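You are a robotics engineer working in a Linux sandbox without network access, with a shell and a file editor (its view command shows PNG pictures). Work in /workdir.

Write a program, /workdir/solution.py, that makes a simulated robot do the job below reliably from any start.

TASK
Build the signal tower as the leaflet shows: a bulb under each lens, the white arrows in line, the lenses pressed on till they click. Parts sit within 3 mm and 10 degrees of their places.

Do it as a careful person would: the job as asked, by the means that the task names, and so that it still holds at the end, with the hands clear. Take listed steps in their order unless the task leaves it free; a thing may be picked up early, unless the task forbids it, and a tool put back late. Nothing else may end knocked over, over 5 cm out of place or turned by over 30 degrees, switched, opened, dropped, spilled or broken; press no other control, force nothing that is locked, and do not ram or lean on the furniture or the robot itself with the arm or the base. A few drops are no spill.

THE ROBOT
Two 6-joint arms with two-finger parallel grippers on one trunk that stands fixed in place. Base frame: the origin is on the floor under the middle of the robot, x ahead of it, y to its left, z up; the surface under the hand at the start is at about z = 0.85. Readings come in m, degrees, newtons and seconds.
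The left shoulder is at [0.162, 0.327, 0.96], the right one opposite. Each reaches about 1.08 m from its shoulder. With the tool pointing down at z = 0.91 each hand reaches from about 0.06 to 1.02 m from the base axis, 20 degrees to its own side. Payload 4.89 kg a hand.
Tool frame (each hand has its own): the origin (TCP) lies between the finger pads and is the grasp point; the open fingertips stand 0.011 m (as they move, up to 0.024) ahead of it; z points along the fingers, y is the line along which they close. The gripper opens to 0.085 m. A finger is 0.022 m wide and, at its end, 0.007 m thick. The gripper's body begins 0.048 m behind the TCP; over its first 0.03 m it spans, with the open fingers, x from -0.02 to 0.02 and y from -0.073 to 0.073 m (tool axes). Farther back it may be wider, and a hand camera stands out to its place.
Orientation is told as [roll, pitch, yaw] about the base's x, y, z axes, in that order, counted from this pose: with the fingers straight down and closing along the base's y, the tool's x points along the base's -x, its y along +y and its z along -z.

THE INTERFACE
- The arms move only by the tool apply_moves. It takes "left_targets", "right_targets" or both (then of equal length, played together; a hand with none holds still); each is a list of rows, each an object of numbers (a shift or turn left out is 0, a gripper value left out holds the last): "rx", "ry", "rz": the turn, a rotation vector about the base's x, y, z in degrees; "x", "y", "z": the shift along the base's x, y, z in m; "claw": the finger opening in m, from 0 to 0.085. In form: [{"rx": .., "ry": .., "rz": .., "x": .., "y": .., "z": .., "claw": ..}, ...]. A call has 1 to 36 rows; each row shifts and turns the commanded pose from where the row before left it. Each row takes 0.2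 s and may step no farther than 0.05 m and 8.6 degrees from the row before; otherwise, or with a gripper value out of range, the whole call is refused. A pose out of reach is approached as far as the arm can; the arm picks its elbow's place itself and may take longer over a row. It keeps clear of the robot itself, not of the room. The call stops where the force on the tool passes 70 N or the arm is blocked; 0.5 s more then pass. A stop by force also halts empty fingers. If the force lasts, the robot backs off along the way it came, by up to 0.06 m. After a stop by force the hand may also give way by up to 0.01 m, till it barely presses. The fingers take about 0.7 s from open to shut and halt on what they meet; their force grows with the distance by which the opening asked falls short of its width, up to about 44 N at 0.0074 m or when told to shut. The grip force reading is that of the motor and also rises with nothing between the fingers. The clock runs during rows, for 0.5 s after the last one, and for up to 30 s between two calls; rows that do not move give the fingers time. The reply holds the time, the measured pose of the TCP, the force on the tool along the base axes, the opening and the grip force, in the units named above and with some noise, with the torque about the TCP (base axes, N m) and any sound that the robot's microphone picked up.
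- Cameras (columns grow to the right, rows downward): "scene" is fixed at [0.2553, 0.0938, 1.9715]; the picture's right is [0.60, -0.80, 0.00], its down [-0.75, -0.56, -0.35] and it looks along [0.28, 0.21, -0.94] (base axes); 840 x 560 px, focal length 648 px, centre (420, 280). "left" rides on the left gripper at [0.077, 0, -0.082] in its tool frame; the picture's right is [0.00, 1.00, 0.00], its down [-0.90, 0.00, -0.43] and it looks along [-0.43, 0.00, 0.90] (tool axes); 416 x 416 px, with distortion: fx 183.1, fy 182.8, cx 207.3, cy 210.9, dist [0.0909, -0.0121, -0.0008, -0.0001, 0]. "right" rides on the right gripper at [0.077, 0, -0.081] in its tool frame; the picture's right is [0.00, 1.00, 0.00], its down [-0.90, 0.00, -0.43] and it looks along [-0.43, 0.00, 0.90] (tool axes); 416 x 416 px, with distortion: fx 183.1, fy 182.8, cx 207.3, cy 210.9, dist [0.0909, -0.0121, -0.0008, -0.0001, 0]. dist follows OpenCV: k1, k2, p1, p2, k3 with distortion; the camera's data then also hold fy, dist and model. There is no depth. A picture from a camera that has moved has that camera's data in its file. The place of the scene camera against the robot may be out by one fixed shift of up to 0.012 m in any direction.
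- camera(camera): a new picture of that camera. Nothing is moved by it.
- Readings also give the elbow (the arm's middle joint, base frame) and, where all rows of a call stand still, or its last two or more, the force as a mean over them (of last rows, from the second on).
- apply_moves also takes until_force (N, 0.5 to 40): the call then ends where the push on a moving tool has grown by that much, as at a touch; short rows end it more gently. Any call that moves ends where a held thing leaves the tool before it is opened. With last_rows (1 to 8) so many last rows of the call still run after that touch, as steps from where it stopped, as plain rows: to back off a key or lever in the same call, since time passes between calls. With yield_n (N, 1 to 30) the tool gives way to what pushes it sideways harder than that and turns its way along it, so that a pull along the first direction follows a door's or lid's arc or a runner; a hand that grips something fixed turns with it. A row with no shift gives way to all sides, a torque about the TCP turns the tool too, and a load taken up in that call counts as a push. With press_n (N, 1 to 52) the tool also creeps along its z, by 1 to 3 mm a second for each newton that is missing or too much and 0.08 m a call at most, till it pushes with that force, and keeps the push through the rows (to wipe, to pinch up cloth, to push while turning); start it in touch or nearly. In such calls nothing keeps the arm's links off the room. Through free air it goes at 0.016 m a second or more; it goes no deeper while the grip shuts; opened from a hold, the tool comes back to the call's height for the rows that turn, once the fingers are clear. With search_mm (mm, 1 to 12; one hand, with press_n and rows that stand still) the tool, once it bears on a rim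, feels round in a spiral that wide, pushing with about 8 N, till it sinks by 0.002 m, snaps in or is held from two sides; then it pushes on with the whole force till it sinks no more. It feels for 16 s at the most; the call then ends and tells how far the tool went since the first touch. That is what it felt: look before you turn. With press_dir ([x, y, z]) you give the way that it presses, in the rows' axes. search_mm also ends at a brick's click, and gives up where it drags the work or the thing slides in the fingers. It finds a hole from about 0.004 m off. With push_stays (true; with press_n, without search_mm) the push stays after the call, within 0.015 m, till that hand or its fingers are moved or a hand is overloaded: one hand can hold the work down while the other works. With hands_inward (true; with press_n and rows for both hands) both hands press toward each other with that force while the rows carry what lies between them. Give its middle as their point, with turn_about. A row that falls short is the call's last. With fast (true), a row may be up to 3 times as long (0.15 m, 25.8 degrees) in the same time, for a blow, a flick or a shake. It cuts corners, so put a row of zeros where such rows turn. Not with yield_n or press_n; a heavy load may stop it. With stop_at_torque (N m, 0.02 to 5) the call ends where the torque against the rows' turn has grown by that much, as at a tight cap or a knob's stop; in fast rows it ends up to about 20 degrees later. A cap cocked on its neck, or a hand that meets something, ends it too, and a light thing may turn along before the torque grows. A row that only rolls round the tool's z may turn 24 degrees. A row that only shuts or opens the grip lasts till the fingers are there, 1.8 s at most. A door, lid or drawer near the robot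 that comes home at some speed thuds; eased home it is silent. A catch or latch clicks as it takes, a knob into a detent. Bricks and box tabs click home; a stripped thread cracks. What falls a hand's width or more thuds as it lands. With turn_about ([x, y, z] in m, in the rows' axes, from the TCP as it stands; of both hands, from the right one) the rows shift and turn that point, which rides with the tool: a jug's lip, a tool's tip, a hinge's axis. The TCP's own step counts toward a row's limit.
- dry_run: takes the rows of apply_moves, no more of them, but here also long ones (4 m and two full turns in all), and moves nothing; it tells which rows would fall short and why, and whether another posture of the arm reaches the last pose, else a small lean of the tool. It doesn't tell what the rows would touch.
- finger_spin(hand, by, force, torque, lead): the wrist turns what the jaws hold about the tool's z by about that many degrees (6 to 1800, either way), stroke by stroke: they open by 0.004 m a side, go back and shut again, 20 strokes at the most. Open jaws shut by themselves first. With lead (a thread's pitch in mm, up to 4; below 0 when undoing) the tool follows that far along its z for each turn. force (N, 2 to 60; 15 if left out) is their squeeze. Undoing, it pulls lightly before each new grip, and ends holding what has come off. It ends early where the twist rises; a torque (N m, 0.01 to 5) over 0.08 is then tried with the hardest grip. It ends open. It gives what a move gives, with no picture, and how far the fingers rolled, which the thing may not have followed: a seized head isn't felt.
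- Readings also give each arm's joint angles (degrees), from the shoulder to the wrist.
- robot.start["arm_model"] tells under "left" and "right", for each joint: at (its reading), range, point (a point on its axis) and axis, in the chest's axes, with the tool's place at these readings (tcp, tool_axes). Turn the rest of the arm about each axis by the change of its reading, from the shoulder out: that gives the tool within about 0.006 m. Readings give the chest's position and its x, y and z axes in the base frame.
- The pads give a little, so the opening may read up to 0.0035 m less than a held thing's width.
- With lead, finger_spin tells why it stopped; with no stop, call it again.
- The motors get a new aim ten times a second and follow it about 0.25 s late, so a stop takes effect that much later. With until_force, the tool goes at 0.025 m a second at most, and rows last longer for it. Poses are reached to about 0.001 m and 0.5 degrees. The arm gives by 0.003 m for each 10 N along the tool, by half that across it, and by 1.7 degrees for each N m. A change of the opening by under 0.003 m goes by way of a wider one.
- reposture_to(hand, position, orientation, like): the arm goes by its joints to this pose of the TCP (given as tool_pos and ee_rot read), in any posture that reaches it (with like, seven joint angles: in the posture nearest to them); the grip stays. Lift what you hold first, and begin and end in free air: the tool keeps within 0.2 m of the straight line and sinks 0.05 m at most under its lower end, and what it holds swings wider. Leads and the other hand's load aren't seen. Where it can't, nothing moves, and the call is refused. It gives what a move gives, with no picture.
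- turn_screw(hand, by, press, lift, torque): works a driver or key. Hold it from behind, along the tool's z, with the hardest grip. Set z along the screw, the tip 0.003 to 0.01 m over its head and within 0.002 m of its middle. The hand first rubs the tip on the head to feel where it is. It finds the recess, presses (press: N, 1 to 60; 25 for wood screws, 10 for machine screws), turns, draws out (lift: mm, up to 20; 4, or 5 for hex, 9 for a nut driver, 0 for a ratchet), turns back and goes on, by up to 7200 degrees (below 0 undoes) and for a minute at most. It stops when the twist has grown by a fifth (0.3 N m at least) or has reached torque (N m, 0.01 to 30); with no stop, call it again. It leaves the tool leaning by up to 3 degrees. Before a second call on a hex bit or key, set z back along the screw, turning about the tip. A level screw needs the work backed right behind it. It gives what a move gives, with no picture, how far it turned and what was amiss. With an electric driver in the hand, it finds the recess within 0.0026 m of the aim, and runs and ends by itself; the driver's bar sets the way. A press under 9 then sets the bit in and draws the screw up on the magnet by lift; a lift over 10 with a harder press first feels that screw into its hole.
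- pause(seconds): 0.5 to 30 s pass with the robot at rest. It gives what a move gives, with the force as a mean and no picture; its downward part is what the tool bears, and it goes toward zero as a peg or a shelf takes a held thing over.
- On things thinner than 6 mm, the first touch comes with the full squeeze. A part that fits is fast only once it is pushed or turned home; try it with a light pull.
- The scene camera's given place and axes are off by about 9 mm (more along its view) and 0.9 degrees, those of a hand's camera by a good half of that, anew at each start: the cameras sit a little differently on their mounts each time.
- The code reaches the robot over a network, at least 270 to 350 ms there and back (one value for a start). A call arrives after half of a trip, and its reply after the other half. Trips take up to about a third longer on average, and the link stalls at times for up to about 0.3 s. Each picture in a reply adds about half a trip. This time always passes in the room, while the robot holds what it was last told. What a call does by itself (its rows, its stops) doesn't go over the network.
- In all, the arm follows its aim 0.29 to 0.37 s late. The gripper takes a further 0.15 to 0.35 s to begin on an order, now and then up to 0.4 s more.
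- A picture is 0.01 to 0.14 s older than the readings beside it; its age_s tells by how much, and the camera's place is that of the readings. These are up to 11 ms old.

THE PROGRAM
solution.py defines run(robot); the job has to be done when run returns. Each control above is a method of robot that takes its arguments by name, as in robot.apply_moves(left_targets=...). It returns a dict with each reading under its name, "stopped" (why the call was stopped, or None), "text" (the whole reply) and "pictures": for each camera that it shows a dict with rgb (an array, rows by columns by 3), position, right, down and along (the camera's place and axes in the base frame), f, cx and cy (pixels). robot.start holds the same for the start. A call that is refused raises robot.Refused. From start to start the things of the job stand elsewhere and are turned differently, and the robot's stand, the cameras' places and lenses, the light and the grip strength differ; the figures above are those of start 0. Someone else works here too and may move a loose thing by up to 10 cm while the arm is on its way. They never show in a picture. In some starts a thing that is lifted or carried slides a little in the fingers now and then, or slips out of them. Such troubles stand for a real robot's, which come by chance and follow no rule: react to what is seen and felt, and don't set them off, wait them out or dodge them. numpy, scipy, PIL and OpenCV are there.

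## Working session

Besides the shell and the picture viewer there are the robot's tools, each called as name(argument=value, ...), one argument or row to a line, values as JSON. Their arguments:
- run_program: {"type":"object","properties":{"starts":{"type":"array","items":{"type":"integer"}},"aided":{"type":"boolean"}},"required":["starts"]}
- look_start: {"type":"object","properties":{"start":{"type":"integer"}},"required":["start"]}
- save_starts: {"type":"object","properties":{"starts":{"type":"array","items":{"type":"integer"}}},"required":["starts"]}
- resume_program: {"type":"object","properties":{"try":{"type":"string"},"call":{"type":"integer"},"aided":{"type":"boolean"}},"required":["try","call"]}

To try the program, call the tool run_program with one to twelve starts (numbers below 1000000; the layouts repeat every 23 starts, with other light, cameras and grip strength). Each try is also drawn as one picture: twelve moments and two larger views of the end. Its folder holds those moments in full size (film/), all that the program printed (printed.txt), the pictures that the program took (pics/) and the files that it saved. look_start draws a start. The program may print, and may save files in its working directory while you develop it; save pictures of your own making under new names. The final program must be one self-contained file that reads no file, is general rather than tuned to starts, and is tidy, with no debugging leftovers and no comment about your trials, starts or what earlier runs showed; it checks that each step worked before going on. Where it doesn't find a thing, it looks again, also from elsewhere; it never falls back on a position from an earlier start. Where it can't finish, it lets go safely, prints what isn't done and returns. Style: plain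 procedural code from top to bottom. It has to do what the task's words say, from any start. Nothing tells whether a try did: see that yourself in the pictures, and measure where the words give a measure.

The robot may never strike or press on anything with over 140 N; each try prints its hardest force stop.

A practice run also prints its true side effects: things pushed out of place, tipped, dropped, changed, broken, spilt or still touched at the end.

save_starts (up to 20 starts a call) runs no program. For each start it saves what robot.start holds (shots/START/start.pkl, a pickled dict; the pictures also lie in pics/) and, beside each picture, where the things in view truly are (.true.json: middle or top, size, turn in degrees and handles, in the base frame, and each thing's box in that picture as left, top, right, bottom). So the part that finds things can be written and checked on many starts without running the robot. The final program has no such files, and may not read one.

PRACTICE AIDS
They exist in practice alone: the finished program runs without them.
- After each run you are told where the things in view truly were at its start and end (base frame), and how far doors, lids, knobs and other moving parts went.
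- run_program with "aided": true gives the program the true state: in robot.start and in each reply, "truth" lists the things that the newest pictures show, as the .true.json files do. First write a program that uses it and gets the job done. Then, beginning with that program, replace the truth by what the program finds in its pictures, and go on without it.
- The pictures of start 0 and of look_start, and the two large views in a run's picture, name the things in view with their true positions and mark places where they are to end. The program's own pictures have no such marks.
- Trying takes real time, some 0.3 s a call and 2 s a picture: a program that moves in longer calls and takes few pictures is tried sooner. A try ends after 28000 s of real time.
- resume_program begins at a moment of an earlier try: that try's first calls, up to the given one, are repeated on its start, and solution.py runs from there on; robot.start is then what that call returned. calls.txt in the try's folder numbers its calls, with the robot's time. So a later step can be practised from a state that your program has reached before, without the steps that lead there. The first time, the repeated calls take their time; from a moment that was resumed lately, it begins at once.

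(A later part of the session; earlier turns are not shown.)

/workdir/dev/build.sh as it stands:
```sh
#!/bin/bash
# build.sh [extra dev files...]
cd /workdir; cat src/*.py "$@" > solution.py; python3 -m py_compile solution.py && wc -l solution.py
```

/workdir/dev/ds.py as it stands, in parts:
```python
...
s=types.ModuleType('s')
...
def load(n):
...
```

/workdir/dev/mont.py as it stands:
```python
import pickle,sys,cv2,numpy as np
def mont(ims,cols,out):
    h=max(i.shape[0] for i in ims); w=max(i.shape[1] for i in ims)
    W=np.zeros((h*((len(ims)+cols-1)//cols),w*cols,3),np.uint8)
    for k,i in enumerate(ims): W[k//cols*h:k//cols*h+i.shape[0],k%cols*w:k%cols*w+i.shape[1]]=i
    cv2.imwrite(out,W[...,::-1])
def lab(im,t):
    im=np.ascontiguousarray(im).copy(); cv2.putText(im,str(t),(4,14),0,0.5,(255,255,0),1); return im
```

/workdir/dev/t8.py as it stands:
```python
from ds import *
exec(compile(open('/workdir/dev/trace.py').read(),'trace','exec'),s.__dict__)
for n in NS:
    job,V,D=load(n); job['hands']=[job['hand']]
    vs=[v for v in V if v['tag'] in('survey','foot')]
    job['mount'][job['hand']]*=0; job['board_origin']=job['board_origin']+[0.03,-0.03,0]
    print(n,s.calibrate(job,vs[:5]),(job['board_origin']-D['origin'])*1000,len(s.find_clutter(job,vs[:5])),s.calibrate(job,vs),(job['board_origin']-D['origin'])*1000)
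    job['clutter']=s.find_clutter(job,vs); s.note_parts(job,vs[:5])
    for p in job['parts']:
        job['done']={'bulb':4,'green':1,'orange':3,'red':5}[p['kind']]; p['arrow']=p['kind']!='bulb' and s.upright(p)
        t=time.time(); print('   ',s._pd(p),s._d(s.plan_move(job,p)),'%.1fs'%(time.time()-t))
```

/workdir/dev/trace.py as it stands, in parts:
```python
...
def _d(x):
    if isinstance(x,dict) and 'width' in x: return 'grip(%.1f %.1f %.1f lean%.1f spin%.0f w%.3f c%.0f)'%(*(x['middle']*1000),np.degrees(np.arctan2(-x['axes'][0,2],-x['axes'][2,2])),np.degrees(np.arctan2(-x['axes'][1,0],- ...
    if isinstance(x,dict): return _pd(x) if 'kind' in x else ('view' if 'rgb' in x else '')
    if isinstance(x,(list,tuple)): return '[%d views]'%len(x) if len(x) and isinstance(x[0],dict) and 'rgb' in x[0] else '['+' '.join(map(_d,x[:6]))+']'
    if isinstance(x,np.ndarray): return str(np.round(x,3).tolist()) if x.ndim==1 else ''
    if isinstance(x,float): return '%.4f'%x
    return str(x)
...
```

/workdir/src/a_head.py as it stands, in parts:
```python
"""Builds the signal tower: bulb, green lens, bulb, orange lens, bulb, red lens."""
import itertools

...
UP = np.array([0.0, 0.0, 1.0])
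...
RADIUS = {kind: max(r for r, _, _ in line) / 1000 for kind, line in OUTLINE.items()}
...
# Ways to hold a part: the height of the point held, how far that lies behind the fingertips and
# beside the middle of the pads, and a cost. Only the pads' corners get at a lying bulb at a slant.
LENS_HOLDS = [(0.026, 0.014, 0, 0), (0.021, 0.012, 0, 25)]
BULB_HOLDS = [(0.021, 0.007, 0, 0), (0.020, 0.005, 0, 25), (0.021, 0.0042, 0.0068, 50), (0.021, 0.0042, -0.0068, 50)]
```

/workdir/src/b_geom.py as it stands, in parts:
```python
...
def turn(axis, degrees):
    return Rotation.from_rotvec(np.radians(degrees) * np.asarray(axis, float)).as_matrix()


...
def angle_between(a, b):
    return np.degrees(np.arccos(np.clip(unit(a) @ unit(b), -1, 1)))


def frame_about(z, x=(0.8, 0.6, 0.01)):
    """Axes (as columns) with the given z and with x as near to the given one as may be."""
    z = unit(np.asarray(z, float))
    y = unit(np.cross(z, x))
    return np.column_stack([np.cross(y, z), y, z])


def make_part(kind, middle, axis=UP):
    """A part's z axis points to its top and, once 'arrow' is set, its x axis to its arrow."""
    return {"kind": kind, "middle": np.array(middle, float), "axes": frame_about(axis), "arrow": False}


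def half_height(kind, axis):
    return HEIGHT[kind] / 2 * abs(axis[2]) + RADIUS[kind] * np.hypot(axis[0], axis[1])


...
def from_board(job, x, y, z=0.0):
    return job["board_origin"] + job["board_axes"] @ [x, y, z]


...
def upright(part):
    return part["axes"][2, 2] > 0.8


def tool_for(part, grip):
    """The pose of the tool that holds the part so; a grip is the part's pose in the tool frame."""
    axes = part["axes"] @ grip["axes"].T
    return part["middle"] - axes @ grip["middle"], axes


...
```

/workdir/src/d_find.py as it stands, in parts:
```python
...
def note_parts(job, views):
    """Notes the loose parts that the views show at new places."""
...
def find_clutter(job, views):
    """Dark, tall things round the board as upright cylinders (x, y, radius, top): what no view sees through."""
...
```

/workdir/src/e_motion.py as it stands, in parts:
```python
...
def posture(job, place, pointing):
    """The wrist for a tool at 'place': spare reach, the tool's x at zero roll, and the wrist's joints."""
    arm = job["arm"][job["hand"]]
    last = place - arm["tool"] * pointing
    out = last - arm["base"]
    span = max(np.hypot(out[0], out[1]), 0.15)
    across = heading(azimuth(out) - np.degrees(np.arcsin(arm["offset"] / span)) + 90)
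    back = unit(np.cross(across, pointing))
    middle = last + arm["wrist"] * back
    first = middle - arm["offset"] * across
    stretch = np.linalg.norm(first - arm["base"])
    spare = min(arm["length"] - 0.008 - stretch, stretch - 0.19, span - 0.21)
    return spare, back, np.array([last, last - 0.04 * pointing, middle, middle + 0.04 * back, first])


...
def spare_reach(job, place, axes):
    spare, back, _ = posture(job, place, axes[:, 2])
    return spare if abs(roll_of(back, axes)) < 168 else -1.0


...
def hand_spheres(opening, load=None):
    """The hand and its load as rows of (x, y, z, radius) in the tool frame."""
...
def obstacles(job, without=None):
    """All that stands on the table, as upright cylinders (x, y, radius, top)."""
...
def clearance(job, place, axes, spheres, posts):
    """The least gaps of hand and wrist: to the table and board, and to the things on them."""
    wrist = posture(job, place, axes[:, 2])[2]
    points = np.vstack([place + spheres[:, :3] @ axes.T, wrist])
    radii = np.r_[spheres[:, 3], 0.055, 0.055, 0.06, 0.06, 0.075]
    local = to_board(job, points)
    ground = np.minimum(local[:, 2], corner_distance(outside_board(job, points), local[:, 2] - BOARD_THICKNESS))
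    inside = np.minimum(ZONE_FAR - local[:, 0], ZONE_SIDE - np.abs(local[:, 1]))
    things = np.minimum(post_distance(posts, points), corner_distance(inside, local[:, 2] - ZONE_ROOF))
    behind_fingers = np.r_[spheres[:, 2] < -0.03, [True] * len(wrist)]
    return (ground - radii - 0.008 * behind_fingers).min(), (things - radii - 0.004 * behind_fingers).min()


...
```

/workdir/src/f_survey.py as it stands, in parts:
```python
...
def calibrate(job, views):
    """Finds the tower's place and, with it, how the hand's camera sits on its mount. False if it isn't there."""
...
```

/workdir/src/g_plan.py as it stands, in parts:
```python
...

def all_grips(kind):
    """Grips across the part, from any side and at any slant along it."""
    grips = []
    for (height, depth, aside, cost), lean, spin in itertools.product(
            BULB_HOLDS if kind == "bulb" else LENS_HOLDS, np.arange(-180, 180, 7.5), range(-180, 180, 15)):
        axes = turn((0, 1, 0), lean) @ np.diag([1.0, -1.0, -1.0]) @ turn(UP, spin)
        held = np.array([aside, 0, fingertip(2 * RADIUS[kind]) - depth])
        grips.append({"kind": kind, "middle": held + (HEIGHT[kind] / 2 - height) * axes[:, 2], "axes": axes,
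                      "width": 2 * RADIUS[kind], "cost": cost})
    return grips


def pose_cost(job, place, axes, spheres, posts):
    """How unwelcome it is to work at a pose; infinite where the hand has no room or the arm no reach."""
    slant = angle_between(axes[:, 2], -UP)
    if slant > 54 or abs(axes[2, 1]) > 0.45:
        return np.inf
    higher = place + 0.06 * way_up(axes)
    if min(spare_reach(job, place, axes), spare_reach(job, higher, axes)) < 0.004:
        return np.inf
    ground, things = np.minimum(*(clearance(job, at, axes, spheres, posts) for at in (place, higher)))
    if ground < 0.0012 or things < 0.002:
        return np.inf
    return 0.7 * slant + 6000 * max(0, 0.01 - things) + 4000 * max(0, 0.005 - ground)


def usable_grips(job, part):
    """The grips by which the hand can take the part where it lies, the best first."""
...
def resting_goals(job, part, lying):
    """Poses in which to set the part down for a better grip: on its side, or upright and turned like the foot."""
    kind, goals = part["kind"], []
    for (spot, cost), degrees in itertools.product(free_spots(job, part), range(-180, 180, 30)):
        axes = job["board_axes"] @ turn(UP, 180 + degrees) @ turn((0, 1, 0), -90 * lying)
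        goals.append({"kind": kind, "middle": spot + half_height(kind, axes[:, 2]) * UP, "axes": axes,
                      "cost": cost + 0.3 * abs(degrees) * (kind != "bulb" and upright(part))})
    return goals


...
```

```bash
cd /workdir/dev && cat > t9.py <<'E'
from ds import *
exec(compile(open('/workdir/dev/trace.py').read(),'trace','exec'),s.__dict__)
for n in (2,16,19):
    job,V,D=load(n); job['hands']=[job['hand']]
    vs=[v for v in V if v['tag'] in('survey','foot')]
    s.calibrate(job,vs)
    job['clutter']=s.find_clutter(job,vs); s.note_parts(job,vs[:5])
    p=[p for p in job['parts'] if (not s.upright(p) if n==2 else p['kind']=='orange')][0]
    if n==2: p['axes']=s.frame_about(p['axes'][:,2],s.UP); print(job['arm'])
    G=s.usable_grips(job,p); print(n,len(G),[s._d(g) for g in G if g['cost']>50][:5])
    posts=s.obstacles(job,p); k=0
    for g in s.all_grips(p['kind']):
        pl,ax=s.tool_for(p,g)
        if s.angle_between(ax[:,2],-s.UP)<54 and abs(ax[2,1])<(.1 if n==2 else .45) and (abs(g['axes'][2,2]+.707)<.01 if n==2 else s.posture(job,pl,ax[:,2])[0]>0.0):
            k+=1
            if k<14: print('  ',s._d(g),'%.3f %.3f'%(s.spare_reach(job,pl,ax),s.spare_reach(job,pl+.06*s.UP,ax)),np.array(s.clearance(job,pl,ax,s.hand_spheres(g['width']+.025),posts))*1000)
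E
python3 t9.py
```

```text
{'left': {'base': array([0.06, 0.42, 0.96]), 'length': np.float64(0.817018149431649), 'wrist': np.float64(0.09997534999999998), 'offset': np.float64(-0.13396810999999997), 'tool': np.float64(0.24205006130542833)}, 'right': {'base': array([ 0.06, -0.42,  0.96]), 'length': np.float64(0.8170258726702189), 'wrist': np.float64(0.09998729), 'offset': np.float64(0.13399939999999996), 'tool': np.float64(0.24201001658488072)}}
2 76 ['grip(0.8 0.0 20.0 lean-90.0 spin-180 w0.041 c50)', 'grip(12.8 0.0 20.0 lean90.0 spin-0 w0.041 c50)', 'grip(-12.8 0.0 20.0 lean-90.0 spin-180 w0.041 c50)', 'grip(-0.8 0.0 20.0 lean90.0 spin-0 w0.041 c50)', 'grip(0.9 0.0 20.8 lean-82.5 spin-180 w0.041 c55)']
   grip(-4.2 0.0 21.5 lean-45.0 spin-180 w0.000 c0) -0.134 -0.075 [-3.13 59.95]
   grip(4.2 0.0 21.5 lean45.0 spin-0 w0.000 c0) -0.134 -0.075 [-3.13 59.95]
   grip(-3.5 0.0 22.8 lean-45.0 spin-180 w0.000 c25) -0.132 -0.073 [-1.72 60.37]
   grip(3.5 0.0 22.8 lean45.0 spin-0 w0.000 c25) -0.132 -0.073 [-1.72 60.37]
   grip(2.6 0.0 24.3 lean-45.0 spin-180 w0.000 c50) -0.127 -0.069 [ 3.66 57.13]
   grip(11.0 0.0 24.3 lean45.0 spin-0 w0.000 c50) -0.134 -0.074 [-5.96 66.74]
   grip(-11.0 0.0 24.3 lean-45.0 spin-180 w0.000 c50) -0.134 -0.074 [-5.96 66.74]
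   grip(-2.6 0.0 24.3 lean45.0 spin-0 w0.000 c50) -0.127 -0.069 [ 3.66 57.13]
16 0 []
   grip(-1.9 0.0 7.7 lean-67.5 spin60 w0.000 c0) 0.014 0.012 [  9.61 -63.65]
   grip(-1.8 0.0 8.0 lean-60.0 spin30 w0.000 c0) 0.055 0.052 [ -0.4  -42.25]
   grip(-1.8 0.0 8.0 lean-60.0 spin45 w0.000 c0) 0.038 0.034 [ 10.37 -26.07]
   grip(-1.8 0.0 8.0 lean-60.0 spin60 w0.000 c0) 0.009 0.004 [ 12.57 -29.75]
   grip(-1.6 0.0 8.2 lean-52.5 spin-0 w0.000 c0) 0.036 0.033 [  5.72 -63.37]
   grip(-1.6 0.0 8.2 lean-52.5 spin15 w0.000 c0) -1.000 -1.000 [  6.66 -49.35]
   grip(-1.6 0.0 8.2 lean-52.5 spin30 w0.000 c0) -1.000 -1.000 [  8.37 -50.61]
   grip(-1.6 0.0 8.2 lean-52.5 spin45 w0.000 c0) 0.026 0.021 [ 10.73 -33.34]
   grip(-1.4 0.0 8.4 lean-45.0 spin-15 w0.000 c0) 0.002 -0.003 [  5.75 -47.22]
   grip(-1.4 0.0 8.4 lean-45.0 spin-0 w0.000 c0) 0.020 0.015 [  5.98 -49.12]
   grip(-1.4 0.0 8.4 lean-45.0 spin15 w0.000 c0) -1.000 -1.000 [  7.04 -37.77]
   grip(-1.4 0.0 8.4 lean-45.0 spin30 w0.000 c0) -1.000 -1.000 [  8.86 -36.83]
   grip(-1.4 0.0 8.4 lean-45.0 spin45 w0.000 c0) 0.010 0.002 [ 11.31 -21.12]
19 8 ['grip(1.2 0.0 8.6 lean37.5 spin-120 w0.062 c67)', 'grip(-1.2 0.0 8.6 lean-37.5 spin60 w0.062 c67)', 'grip(1.8 0.0 6.6 lean-37.5 spin60 w0.075 c102)', 'grip(-1.8 0.0 6.6 lean37.5 spin-120 w0.075 c102)', 'grip(1.8 0.0 6.6 lean-37.5 spin60 w0.062 c119)']
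   grip(-1.6 0.0 8.2 lean-52.5 spin-30 w0.000 c0) 0.035 0.031 [  0.73 -52.33]
   grip(-1.6 0.0 8.2 lean-52.5 spin-15 w0.000 c0) 0.062 0.059 [  0.57 -29.57]
   grip(-1.6 0.0 8.2 lean-52.5 spin-0 w0.000 c0) 0.080 0.077 [ -0.55 -22.24]
   grip(-1.6 0.0 8.2 lean-52.5 spin15 w0.000 c0) -1.000 -1.000 [ -6.2  -19.12]
   grip(-1.6 0.0 8.2 lean-52.5 spin30 w0.000 c0) -1.000 -1.000 [ -7.   -16.88]
   grip(-1.6 0.0 8.2 lean-52.5 spin45 w0.000 c0) 0.061 0.058 [ -0.65 -23.85]
   grip(-1.6 0.0 8.2 lean-52.5 spin60 w0.000 c0) 0.033 0.030 [  3.16 -58.81]
   grip(-1.4 0.0 8.4 lean-45.0 spin-30 w0.000 c0) 0.024 0.017 [  0.95 -26.28]
   grip(-1.4 0.0 8.4 lean-45.0 spin-15 w0.000 c0) 0.051 0.045 [  0.8  -35.56]
   grip(-1.4 0.0 8.4 lean-45.0 spin-0 w0.000 c0) 0.067 0.062 [  0.6  -29.81]
   grip(-1.4 0.0 8.4 lean-45.0 spin15 w0.000 c0) -1.000 -1.000 [  0.37 -18.46]
   grip(-1.4 0.0 8.4 lean-45.0 spin30 w0.000 c0) -1.000 -1.000 [  0.11 -21.13]
   grip(-1.4 0.0 8.4 lean-45.0 spin45 w0.000 c0) 0.050 0.046 [-0.16 -9.81]
```

```bash
cd /workdir && python3 - <<'E'
p='src/b_geom.py'; t=open(p).read()
t=t.replace("return Rotation.from_rotvec(np.radians(degrees) * np.asarray(axis, float)).as_matrix()","return cv2.Rodrigues(np.radians(degrees) * np.asarray(axis, float))[0]")
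open(p,'w').write(t)
p='src/e_motion.py'; t=open(p).read()
t=t.replace("np.array([last, last - 0.04 * pointing, middle, middle + 0.04 * back, first])","np.array([last, last - 0.025 * pointing, middle + 0.025 * back,\n                                  *np.linspace(middle, first + 0.15 * (first - middle), 4)])")
t=t.replace("radii = np.r_[spheres[:, 3], 0.055, 0.055, 0.06, 0.06, 0.075]","radii = np.r_[spheres[:, 3], [0.048] * len(wrist)]")
open(p,'w').write(t)
p='src/g_plan.py'; t=open(p).read()
t=t.replace('''    slant = angle_between(axes[:, 2], -UP)
    if slant > 54 or abs(axes[2, 1]) > 0.45:
''','''    if axes[2, 2] > -0.58 or abs(axes[2, 1]) > 0.45:
''').replace("return 0.7 * slant +","return 0.7 * angle_between(axes[:, 2], -UP) +").replace("spare_reach(job, higher, axes)) < 0.004","spare_reach(job, higher, axes)) < 0.002")
open(p,'w').write(t)
E
cd dev && cat > t9.py <<'E'
from ds import *
job,V,D=load(16)
job['clutter']=[(*s.from_board(job,*q)[:2],0.025,0.975) for q in [(0.13,-0.053),(0.182,-0.106),(0.18,0),(0.232,-0.051),(0.229,0.054),(0.283,0.108)]]
G=[g for g in s.all_grips('orange') if g['axes'][2,2]<-.58 and g['cost']==0]
sp=s.hand_spheres(.062)
for u in (0.04,0.08,0.11,0.14,0.17):
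    o=[]
    for v in (0.08,0.12,0.16,0.2,0.24,0.28,0.32):
        p=s.make_part('orange',s.from_board(job,u,v,0.024+.012*(u<.075))); c=''
        for job['hand'],job['done'] in(('right',0),('right',5),('left',0),('left',5)):
            posts=s.obstacles(job)
            c+='x' if any(s.pose_cost(job,*s.tool_for(p,g),sp,posts)<1e9 for g in G) else '.'
        o.append(c+'(%.2f)'%np.hypot(*p['middle'][:2]))
    print(u,*o)
import json
for n in range(23):
    T={tuple(t['centre']):t['name'] for c in('scene','left','right') for t in json.load(open(f'/workdir/shots/{n}/pics/000_{c}.true.json'))['things'] if 'lens' in t['name'] or t['name']=='bulb'}
    o=[(k[:3],c[:2],round(np.hypot(*c[:2]),3),round(min(np.hypot(c[0]-.06,c[1]-y) for y in(.42,-.42)),3)) for c,k in T.items() if min(np.hypot(c[0]-.06,c[1]-y) for y in(.42,-.42))>.9]
    if o: print(n,len(T),*['%s %s r%.3f arm%.3f'%x for x in o])
E
python3 t9.py
```

```text
0.04 xxxx(0.91) xxxx(0.93) xxxx(0.96) x.xx(0.98) x.xx(1.01) ..xx(1.04) ..xx(1.07)
0.08 xx..(0.94) ..xx(0.96) ..xx(0.99) ..xx(1.01) ....(1.04) ....(1.07) ....(1.10)
0.11 x...(0.96) x...(0.99) x...(1.01) ....(1.04) ....(1.06) ....(1.09) ....(1.12)
0.14 x...(0.99) xx..(1.01) x...(1.03) ....(1.06) ....(1.08) ....(1.11) ....(1.14)
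0.17 ....(1.01) x...(1.03) ....(1.06) ....(1.08) ....(1.11) ....(1.13) ....(1.16)
8 6 bul (0.949, -0.035) r0.950 arm0.969
9 6 bul (0.939, 0.198) r0.960 arm0.907
14 6 bul (0.97, 0.092) r0.974 arm0.967
16 6 ora (1.023, -0.081) r1.026 arm1.021
19 6 ora (1.0, -0.103) r1.005 arm0.992
20 6 bul (0.955, -0.054) r0.957 arm0.967
22 6 bul (0.946, 0.109) r0.952 arm0.939
```

```bash
cd /workdir && python3 - <<'E'
p='src/a_head.py'; t=open(p).read()
t=t.replace("LENS_HOLDS = [(0.026, 0.014, 0, 0), (0.021, 0.012, 0, 25)]","LENS_HOLDS = [(0.026, 0.014, 0, 0), (0.021, 0.012, 0, 25), (0.031, 0.005, 0.006, 70), (0.031, 0.005, -0.006, 70)]")
t=t.replace("Only the pads' corners get at a lying bulb at a slant.","The pads' corners get at a lying bulb or a far lens.")
t=t.replace("import itertools","import functools\nimport itertools")
open(p,'w').write(t)
p='src/g_plan.py'; t=open(p).read()
t=t.replace("def all_grips","@functools.cache\ndef all_grips")
t=t.replace('''    kind, goals = part["kind"], []
''','''    kind, posts, goals = part["kind"], obstacles(job, part), []
    tipping = [grip for grip in all_grips(kind) if abs(grip["axes"][1, 1]) > 0.99 and -0.8 < grip["axes"][2, 2] < -0.6]
    spheres = hand_spheres(2 * RADIUS[kind] + 0.025)
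''')
t=t.replace('''        goals.append({"kind": kind, "middle": spot + half_height(kind, axes[:, 2]) * UP, "axes": axes,
                      "cost": cost + 0.3 * abs(degrees) * (kind != "bulb" and upright(part))})
''','''        goal = {"kind": kind, "middle": spot + half_height(kind, axes[:, 2]) * UP, "axes": axes}
        if lying:
            cost += min(pose_cost(job, *tool_for(goal, grip), spheres, posts) for grip in tipping)
        elif kind != "bulb" and upright(part):
            cost += 0.3 * abs(degrees)
        goals.append(dict(goal, cost=cost))
''')
open(p,'w').write(t)
E
dev/build.sh dev/trace.py; cd dev; sed -i 's/for n in NS/for n in (2,10,16,19)/' t8.py; python3 t8.py | grep -v 'bulb.*t0.*grip'
```

```text
1407 solution.py
2 True [-0.61 -0.92 -1.9 ] 10 True [-0.45 -0.92  1.03]
    bulb(408.3 501.1 859.3 t90 a-178 s0.50) [grip(-6.0 0.0 17.2 lean-90.0 spin-180 w0.041 c7) bulb(379.5 659.1 858.9 t90 a-60)] 1.0s
    green(528.2 169.7 886.4 t1 a37* s0.76) [grip(0.0 0.0 9.0 lean-0.0 spin-0 w0.075 c1) green(529.5 419.1 962.0 t0 a180*)] 2.1s
    orange(567.5 322.0 886.3 t1 a37* s0.73) [grip(0.0 0.0 9.0 lean-0.0 spin-30 w0.075 c12) orange(529.5 419.1 1002.0 t0 a180*)] 2.1s
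    red(410.2 302.0 871.3 t1 a37* s0.79) [grip(0.0 0.0 11.9 lean-0.0 spin-0 w0.075 c0) red(529.5 419.1 1039.0 t0 a180*)] 1.9s
10 True [-0.28 -1.69 -2.78] 11 True [-0.21 -1.43  0.88]
    green(630.4 228.8 879.9 t18 a37* s0.77) [grip(0.0 0.0 9.0 lean-0.0 spin15 w0.075 c19) green(529.8 418.6 961.8 t0 a180*)] 1.9s
    orange(464.4 293.9 886.9 t1 a37* s0.68) [grip(0.0 0.0 9.0 lean-0.0 spin-0 w0.075 c1) orange(529.8 418.6 1001.8 t0 a180*)] 1.9s
    red(380.6 124.5 871.7 t180 a100 s0.72) [grip(-3.0 0.0 3.0 lean-142.5 spin-180 w0.075 c35) red(379.8 178.6 875.7 t90 a30)] 2.8s
16 True [-0.77  0.7   0.09] 15 True [-0.9   0.38 -0.13]
    green(772.5 -260.7 886.1 t1 a37* s0.63) [grip(0.0 0.0 9.0 lean-0.0 spin-0 w0.075 c1) green(812.3 -148.1 960.8 t0 a135*)] 1.8s
    orange(1022.7 -80.0 878.8 t16 a38* s0.74) None 1.0s
    red(689.9 -289.7 882.3 t1 a37* s0.64) [grip(0.0 0.0 11.9 lean-0.0 spin-0 w0.075 c1) red(812.3 -148.1 1037.9 t0 a135*)] 1.8s
19 True [0.26 0.07 0.02] 14 True [0.03 0.07 0.33]
    green(611.0 -375.1 873.1 t1 a38* s0.78) [grip(0.8 0.0 8.8 lean22.5 spin-0 w0.075 c66) green(813.0 -147.9 961.3 t0 a135*)] 2.1s
    orange(999.6 -102.5 873.7 t1 a38* s0.71) [grip(-1.2 0.0 8.6 lean-37.5 spin-15 w0.075 c83) orange(692.8 -225.7 886.3 t0 a135)] 0.7s
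    red(576.4 -142.5 873.0 t1 a37* s0.57) [grip(0.0 0.0 11.9 lean-0.0 spin-0 w0.075 c1) red(813.0 -147.9 1038.3 t0 a135*)] 2.0s
```

run_program(
  starts=[0,3,10,17],
  aided=true,
)

```text
start 0: the program ran to its end; ended at 402 s after 153 calls; force stops 0; side effects: none; picture: runs/008_start0/film.png
truly, at the start (base frame, m): bulb middle [0.43, 0.395, 0.865], turned -52.0 degrees; bulb middle [0.631, 0.448, 0.865], turned -59.0 degrees; bulb middle [0.404, 0.235, 0.865], turned -93.0 degrees; green lens middle [0.505, 0.177, 0.886], turned 5.0 degrees; orange lens middle [0.455, 0.651, 0.874], turned -111.0 degrees; red lens middle [0.636, 0.181, 0.871], turned -173.0 degrees; tower foot middle [0.53, 0.37, 0.903], turned -90.0 degrees; emergency stop button middle [0.538, 0.936, 0.995], slid to 0.0 (shut 0.0, open 0.005); grey kit board middle [0.525, 0.37, 0.86], turned -90.0 degrees; loose back film margin middle [0.674, 0.901, 1.019], turned to -0.0 degrees (shut -100.0, open 100.0)
truly, at the end (base frame, m): green lens middle [0.53, 0.37, 0.961], turned -90.0 degrees; orange lens middle [0.53, 0.37, 1.001], turned -89.0 degrees; red lens middle [0.53, 0.37, 1.038], turned -89.0 degrees; tower foot middle [0.53, 0.37, 0.903], turned -90.0 degrees; grey kit board middle [0.525, 0.37, 0.86], turned -90.0 degrees
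truly, parts that move: emergency stop button slides from 0 (shut) to 5 (open) mm: 0 at the start, 0 to 0 on the way, 0 at the end; loose back film margin turns from -100 (shut) to 100 (open) degrees: -0 at the start, -0 to -0 on the way, -0 at the end; loose front film margin turns from -100 (shut) to 100 (open) degrees: 0.1 at the start, 0.1 to 0.1 on the way, 0.1 at the end
The tower is built.

start 3: the program ran to its end; ended at 552 s after 206 calls; force stops 0; side effects: none; picture: runs/008_start3/film.png
truly, at the start (base frame, m): bulb middle [0.589, 0.651, 0.858], turned -8.0 degrees; bulb middle [0.408, 0.31, 0.865], turned -85.0 degrees; bulb middle [0.615, 0.528, 0.865], turned -74.0 degrees; green lens middle [0.627, 0.446, 0.88], turned 87.0 degrees; orange lens middle [0.485, 0.236, 0.886], turned 142.0 degrees; red lens middle [0.381, 0.505, 0.871], turned -11.0 degrees; tower foot middle [0.53, 0.37, 0.903], turned -90.0 degrees; grey kit board middle [0.525, 0.37, 0.86], turned -90.0 degrees; black cylinder middle [0.71, 0.37, 0.909], turned -16.0 degrees; emergency stop button middle [0.538, 0.936, 0.995], slid to 0.0 (shut 0.0, open 0.005); loose back film margin middle [0.674, 0.901, 1.019], turned to -0.0 degrees (shut -100.0, open 100.0); black cylinder middle [0.759, 0.424, 0.909], turned -53.0 degrees; black cylinder middle [0.66, 0.317, 0.909], turned 21.0 degrees; black cylinder middle [0.813, 0.478, 0.909], turned -90.0 degrees; wooden dowel middle [0.573, 0.94, 0.899], turned -55.0 degrees; black cylinder middle [0.762, 0.319, 0.909], turned 95.0 degrees
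truly, at the end (base frame, m): green lens middle [0.53, 0.37, 0.961], turned -89.0 degrees; orange lens middle [0.53, 0.37, 1.001], turned -90.0 degrees; red lens middle [0.53, 0.37, 1.038], turned -89.0 degrees; tower foot middle [0.53, 0.37, 0.903], turned -90.0 degrees; grey kit board middle [0.525, 0.37, 0.86], turned -90.0 degrees
truly, parts that move: emergency stop button slides from 0 (shut) to 5 (open) mm: 0 at the start, 0 to 0 on the way, 0 at the end; loose back film margin turns from -100 (shut) to 100 (open) degrees: -0 at the start, -0 to -0 on the way, -0 at the end; loose front film margin turns from -100 (shut) to 100 (open) degrees: 0.1 at the start, 0.1 to 0.1 on the way, 0.1 at the end
The tower is built.

start 10: the program ran to its end; ended at 2081 s after 712 calls; force stops 0; side effects: none; picture: runs/008_start10/film.png
truly, at the start (base frame, m): bulb middle [0.384, 0.613, 0.865], turned -11.0 degrees; bulb middle [0.527, 0.348, 0.877], turned -178.0 degrees; bulb middle [0.413, 0.471, 0.865], turned 8.0 degrees; green lens middle [0.631, 0.231, 0.88], turned 48.0 degrees; orange lens middle [0.465, 0.295, 0.886], turned 77.0 degrees; red lens middle [0.382, 0.126, 0.871], turned 87.0 degrees; tower foot middle [0.53, 0.42, 0.903], turned -90.0 degrees; grey kit board middle [0.525, 0.42, 0.86], turned -90.0 degrees; black cylinder middle [0.66, 0.367, 0.909], turned 21.0 degrees; black cylinder middle [0.71, 0.42, 0.909], turned -16.0 degrees
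truly, at the end (base frame, m): bulb middle [0.53, 0.42, 1.032], turned -34.0 degrees; green lens middle [0.531, 0.42, 0.961], turned -88.0 degrees; orange lens middle [0.531, 0.42, 1.001], turned -90.0 degrees; red lens middle [0.503, 0.219, 0.883], turned -161.0 degrees; tower foot middle [0.53, 0.42, 0.903], turned -90.0 degrees; grey kit board middle [0.525, 0.42, 0.86], turned -90.0 degrees
Not done: red

start 17: the program ran to its end; ended at 613 s after 227 calls; force stops 0; side effects: none; picture: runs/008_start17/film.png
truly, at the start (base frame, m): bulb middle [0.628, 0.462, 0.877], turned -89.0 degrees; bulb middle [0.759, 0.387, 0.865], turned 63.0 degrees; bulb middle [0.508, 0.258, 0.865], turned 175.0 degrees; green lens middle [0.578, 0.122, 0.886], turned -27.0 degrees; orange lens middle [0.515, 0.616, 0.874], turned -38.0 degrees; red lens middle [0.701, 0.479, 0.883], turned -17.0 degrees; tower foot middle [0.63, 0.37, 0.903], turned -90.0 degrees; grey kit board middle [0.625, 0.37, 0.86], turned -90.0 degrees; black cylinder middle [0.76, 0.317, 0.909], turned 21.0 degrees
truly, at the end (base frame, m): green lens middle [0.63, 0.37, 0.961], turned -89.0 degrees; orange lens middle [0.63, 0.37, 1.001], turned -89.0 degrees; red lens middle [0.63, 0.37, 1.038], turned -88.0 degrees
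truly, parts that move: emergency stop button slides from 0 (shut) to 5 (open) mm: 0 at the start, 0 to 0 on the way, 0 at the end; loose front film margin turns from -100 (shut) to 100 (open) degrees: 0.1 at the start, 0.1 to 0.1 on the way, 0.1 at the end; loose back film margin turns from -100 (shut) to 100 (open) degrees: -0 at the start, -0 to -0 on the way, -0 at the end
The tower is built.
```

```bash
cd /workdir
cut -c1-230 runs/008_start0/trace.txt | grep -v '^ *pic' | head -90
```

```text
survey [0.515, 0.37, 0.862] 0 -> True  @44s cpu5.1
  calibrate [5 views] -> True [528.775, 371.074, 850.471][-1.523, -1.242, 1.992, -1.069, 2.245, -9.2] @26s cpu0.2
  calibrate [10 views] -> True [529.052, 371.142, 851.155][-1.882, -0.558, 1.367, -0.212, 3.437, -9.154] @44s cpu0.4
  note_parts [5 views] -> None bulb(402.7 236.3 864.9 t0 a37 s0.83) bulb(428.8 396.4 865.1 t0 a37 s0.80) bulb(629.9 449.0 865.0 t0 a37 s0.77) green(503.6 178.1 886.8 t1 a37 s0.77) orange(453.9 652.4 874.8 t1 a36 s0.78) red(634.8 1
    identify bulb [5 views] [0.429, 0.397, 0.876] 0.0300 -> bulb(428.8 396.4 865.1 t0 a37 s0.80)  ERR[-1.2, 1.4, 0.1] t0 a-142 @44s cpu0.3
    identify bulb [5 views] [0.63, 0.45, 0.876] 0.0300 -> bulb(629.9 449.0 865.0 t0 a37 s0.77)  ERR[-1.1, 1.0, 0.0] t0 a-149 @44s cpu0.3
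    identify bulb [5 views] [0.403, 0.236, 0.876] 0.0300 -> bulb(402.7 236.3 864.9 t0 a37 s0.83)  ERR[-1.3, 1.3, -0.1] t0 a177 @44s cpu0.3
    identify green [5 views] [0.502, 0.18, 0.876] 0.0300 -> green(503.6 178.1 886.8 t1 a37 s0.77)  ERR[-1.4, 1.1, 0.8] t0 a-85 @44s cpu0.7
    identify orange [5 views] [0.45, 0.639, 0.876] 0.0300 -> orange(453.9 652.4 874.8 t1 a36 s0.78)  ERR[-1.1, 1.4, 0.8] t0 a159 @44s cpu0.9
    identify red [5 views] [0.619, 0.198, 0.876] 0.0300 -> red(634.8 181.9 870.9 t1 a37 s0.71)  ERR[-1.2, 0.9, -0.1] t0 a97 @44s cpu0.7
    identify red [5 views] [0.717, 0.241, 0.876] 0.0300 -> None  @44s cpu0.5
use_hand left -> None  @44s cpu0.0
examine bulb(402.7 236.3 864.9 t0 a37 s0.83) -> [2 views] bulb(402.9 236.0 864.9 t0 a37 s0.84) ERR[-1.1, 1.0, -0.1] t0 a177 @57s cpu0.2
  identify bulb [2 views] [0.403, 0.236, 0.865] 0.0160 -> bulb(402.9 236.0 864.9 t0 a37 s0.84)  ERR[-1.1, 1.0, -0.1] t0 a177 @57s cpu0.1
plan_move bulb(402.9 236.0 864.9 t0 a37 s0.84) -> [grip(0.0 0.0 23.2 lean-0.0 spin-105 w0.041 c0) bulb(529.1 371.1 953.2 t0 a-180*)]  @57s cpu2.5
insert bulb(529.1 371.1 953.2 t0 a-180*) -> True  @96s cpu0.1
  measure_load  -> None grip(-2.5 0.4 22.3 lean-0.7 spin-105 w0.041 c0)bulb(529.1 373.5 978.5 t1 a-180) ERR[-0.9, 1.5, 0.5] t0 a-40 @82s cpu0.0
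  lower bulb(529.1 371.1 953.2 t0 a-180*) 0.0130 -> -0.0005  @89s cpu0.0
    #35 {'until_force': 4} stopped in row 17 (left hand): pos[0.5299, 0.369, 0.975] F[0.8, -1.0, 0.5] gap0.0155 heard=None
  #36 {'press_n': 15}  pos[0.5302, 0.369, 0.9748] F[-2.5, 0.7, 14.3] gap0.0155 heard=None
check_step  -> True  @104s cpu0.2
  identify bulb [2 views] [0.529, 0.371, 0.953] 0.0200 -> bulb(528.6 371.3 952.2 t0 a37 s0.86)  ERR[-1.4, 1.3, 0.2] t0 a-41 @104s cpu0.1
use_hand left -> None  @104s cpu0.0
examine green(503.6 178.1 886.8 t1 a37 s0.77) -> [4 views] green(504.0 178.1 886.8 t0 a-85* s0.82) ERR[-1.0, 1.1, 0.8] t0 a-85 @130s cpu2.6
  identify green [2 views] [0.504, 0.178, 0.887] 0.0160 -> green(503.9 178.0 886.9 t0 a37 s0.82)  ERR[-1.1, 1.0, 0.9] t0 a-85 @114s cpu0.5
  identify green [3 views] [0.504, 0.178, 0.887] 0.0160 -> green(504.0 178.1 886.8 t0 a37 s0.82)  ERR[-1.0, 1.1, 0.8] t0 a-85 @118s cpu0.8
  identify green [4 views] [0.504, 0.178, 0.887] 0.0160 -> green(504.0 178.1 886.8 t0 a37 s0.82)  ERR[-1.0, 1.1, 0.8] t0 a-85 @130s cpu1.0
plan_move green(504.0 178.1 886.8 t0 a-85* s0.82) -> [grip(0.0 0.0 9.0 lean-0.0 spin-0 w0.075 c0) green(529.1 371.1 962.1 t0 a-180*)]  @130s cpu2.0
insert green(529.1 371.1 962.1 t0 a-180*) -> True  @166s cpu0.1
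  measure_load  -> None grip(1.3 1.1 10.7 lean-0.6 spin0 w0.075 c0)green(526.5 371.2 984.5 t0 a-179) ERR[-0.5, 1.2, 0.5] t1 a-180 @152s cpu0.0
  lower green(529.1 371.1 962.1 t0 a-180*) 0.0130 -> -0.0005  @158s cpu0.0
    #61 {'until_force': 4} stopped in row 17 (left hand): pos[0.5306, 0.3699, 0.9723] F[-0.6, -1.4, -1.4] gap0.0498 heard=snap
  #62 {'press_n': 15}  pos[0.5306, 0.3699, 0.9723] F[-4.0, -0.3, 13.4] gap0.0498 heard=None
check_step  -> True  @172s cpu0.8
  identify green [2 views] [0.529, 0.371, 0.962] 0.0200 -> green(529.1 371.2 962.0 t1 a37 s0.71)  ERR[-0.9, 1.2, 1.0] t0 a-180 @172s cpu0.7
use_hand left -> None  @172s cpu0.0
examine bulb(629.9 449.0 865.0 t0 a37 s0.77) -> [2 views] bulb(630.2 449.1 864.9 t0 a37 s0.85) ERR[-0.8, 1.1, -0.1] t0 a-149 @182s cpu0.7
  identify bulb [2 views] [0.63, 0.449, 0.865] 0.0160 -> bulb(630.2 449.1 864.9 t0 a37 s0.85)  ERR[-0.8, 1.1, -0.1] t0 a-149 @182s cpu0.1
  note_parts [2 views] -> None bulb(428.8 396.4 865.1 t0 a37 s0.80) bulb(630.2 449.1 864.9 t0 a37 s0.85) orange(453.9 652.4 874.8 t1 a36 s0.78) red(634.8 181.9 870.9 t1 a37 s0.71) @182s cpu0.5
    identify red [2 views] [0.752, 0.286, 0.876] 0.0300 -> None  @182s cpu0.4
plan_move bulb(630.2 449.1 864.9 t0 a37 s0.85) -> [grip(0.0 0.0 23.2 lean-0.0 spin-150 w0.041 c0) bulb(529.1 371.1 993.2 t0 a-180*)]  @182s cpu2.0
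insert bulb(529.1 371.1 993.2 t0 a-180*) -> True  @221s cpu0.1
  measure_load  -> None grip(-2.8 -0.6 21.9 lean-3.1 spin-150 w0.041 c0)bulb(528.2 373.6 1019.1 t3 a-179) ERR[-0.8, 1.6, 1.1] t1 a-5 @208s cpu0.0
  lower bulb(529.1 371.1 993.2 t0 a-180*) 0.0130 -> 0.0056  @214s cpu0.0
    #82 {'until_force': 4} stopped in row 12 (left hand): pos[0.5303, 0.37, 1.0208] F[-1.2, -0.2, 0.5] gap0.0158 heard=None
  #83 {'press_n': 15}  pos[0.5302, 0.3702, 1.0152] F[-1.9, -0.3, 14.2] gap0.0158 heard=None
check_step  -> True  @231s cpu0.2
  identify bulb [2 views] [0.529, 0.371, 0.993] 0.0200 -> bulb(530.0 371.2 991.8 t0 a37 s0.87)  ERR[-1.0, 1.2, -0.2] t0 a-5 @231s cpu0.1
use_hand left -> None  @231s cpu0.0
examine orange(453.9 652.4 874.8 t1 a36 s0.78) -> [2 views] orange(454.2 652.1 874.7 t0 a159* s0.80) ERR[-0.8, 1.1, 0.7] t0 a159 @242s cpu0.7
  identify orange [2 views] [0.454, 0.652, 0.875] 0.0160 -> orange(454.2 652.1 874.7 t0 a37 s0.80)  ERR[-0.8, 1.1, 0.7] t0 a159 @242s cpu0.6
plan_move orange(454.2 652.1 874.7 t0 a159* s0.80) -> [grip(0.0 0.0 9.0 lean-0.0 spin-0 w0.075 c0) orange(529.1 371.1 1002.1 t0 a-180*)]  @242s cpu2.0
insert orange(529.1 371.1 1002.1 t0 a-180*) -> True  @278s cpu0.1
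  measure_load  -> None grip(-0.9 1.1 9.7 lean-0.3 spin0 w0.075 c0)orange(530.4 372.0 1024.0 t0 a-180) ERR[-0.6, 1.0, 1.0] t0 a-179 @265s cpu0.0
  lower orange(529.1 371.1 1002.1 t0 a-180*) 0.0130 -> 0.0002  @271s cpu0.0
    #103 {'until_force': 4} stopped in row 16 (left hand): pos[0.5289, 0.3707, 1.012] F[0.8, 0.2, 0.3] gap0.0496 heard=snap, pop
  #104 {'press_n': 15}  pos[0.5286, 0.3704, 1.0115] F[-2.3, 0.5, 14.0] gap0.0496 heard=None
check_step  -> True  @284s cpu0.8
  identify orange [2 views] [0.529, 0.371, 1.002] 0.0200 -> orange(529.4 371.8 1002.1 t1 a37 s0.68)  ERR[-0.6, 1.8, 1.1] t0 a-179 @284s cpu0.7
use_hand left -> None  @284s cpu0.0
examine bulb(428.8 396.4 865.1 t0 a37 s0.80) -> [2 views] bulb(429.1 396.1 865.0 t0 a37 s0.83) ERR[-0.9, 1.1, -0.0] t0 a-142 @294s cpu0.3
  identify bulb [2 views] [0.429, 0.396, 0.865] 0.0160 -> bulb(429.1 396.1 865.0 t0 a37 s0.83)  ERR[-0.9, 1.1, -0.0] t0 a-142 @294s cpu0.1
  note_parts [2 views] -> None bulb(429.1 396.1 865.0 t0 a37 s0.83) red(634.8 181.9 870.9 t1 a37 s0.71) @294s cpu0.1
    identify bulb [2 views] [0.343, 0.633, 0.876] 0.0300 -> None  @294s cpu0.1
plan_move bulb(429.1 396.1 865.0 t0 a37 s0.83) -> [grip(0.0 0.0 23.2 lean-0.0 spin-150 w0.041 c9) bulb(529.1 371.1 1033.2 t0 a-180*)]  @294s cpu1.7
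insert bulb(529.1 371.1 1033.2 t0 a-180*) -> True  @332s cpu0.1
  measure_load  -> None grip(-2.0 -0.4 22.1 lean-2.7 spin-150 w0.041 c9)bulb(526.2 371.6 1057.2 t3 a-179) ERR[-0.8, 0.6, 1.2] t0 a2 @318s cpu0.0
  lower bulb(529.1 371.1 1033.2 t0 a-180*) 0.0130 -> 0.0001  @325s cpu0.0
    #124 {'until_force': 4} stopped in row 16 (left hand): pos[0.5307, 0.3708, 1.0554] F[-0.3, -0.3, 0.6] gap0.0154 heard=None
  #125 {'press_n': 15}  pos[0.5304, 0.3706, 1.0551] F[-1.0, -0.6, 13.9] gap0.0154 heard=None
check_step  -> True  @342s cpu0.2
  identify bulb [2 views] [0.529, 0.371, 1.033] 0.0200 -> bulb(530.2 371.4 1031.9 t0 a37 s0.88)  ERR[-0.8, 1.4, -0.1] t0 a2 @342s cpu0.1
use_hand left -> None  @342s cpu0.0
examine red(634.8 181.9 870.9 t1 a37 s0.71) -> [2 views] red(635.0 182.0 871.6 t0 a97* s0.83) ERR[-1.0, 1.0, 0.6] t0 a97 @353s cpu1.2
  identify red [2 views] [0.635, 0.182, 0.871] 0.0160 -> red(635.0 182.0 871.6 t0 a37 s0.83)  ERR[-1.0, 1.0, 0.6] t0 a97 @353s cpu0.4
  note_parts [2 views] -> None red(635.0 182.0 871.6 t0 a97* s0.83) @353s cpu0.7
    identify red [2 views] [0.752, 0.246, 0.876] 0.0300 -> None  @353s cpu0.7
plan_move red(635.0 182.0 871.6 t0 a97* s0.83) -> [grip(0.0 0.0 11.9 lean-0.0 spin-0 w0.075 c0) red(529.1 371.1 1039.2 t0 a-180*)]  @353s cpu2.0
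  note_parts [1 views] -> None red(635.0 182.0 871.6 t0 a97* s0.83) @358s cpu0.5
    identify red [1 views] [0.755, 0.253, 0.876] 0.0300 -> None  @358s cpu0.5
insert red(529.1 371.1 1039.2 t0 a-180*) -> True  @391s cpu0.1
  measure_load  -> None grip(-0.7 1.4 6.5 lean-0.7 spin-0 w0.075 c0)red(530.0 372.9 1068.6 t1 a180) ERR[-0.0, 1.9, -0.4] t0 a-180 @376s cpu0.0
  lower red(529.1 371.1 1039.2 t0 a-180*) 0.0130 -> -0.0008  @384s cpu0.0
    #145 {'until_force': 4} stopped in row 18 (left hand): pos[0.5296, 0.3697, 1.0449] F[-0.2, -0.3, 0.3] gap0.0494 heard=snap
  #146 {'press_n': 15}  pos[0.5295, 0.3697, 1.0446] F[-0.8, 1.6, 16.1] gap0.0494 heard=pop, snap
check_step  -> True  @397s cpu0.7
  identify red [2 views] [0.529, 0.371, 1.039] 0.0200 -> red(529.5 370.7 1038.7 t0 a37 s0.70)  ERR[-0.5, 0.7, 0.7] t0 a-179 @397s cpu0.7
```

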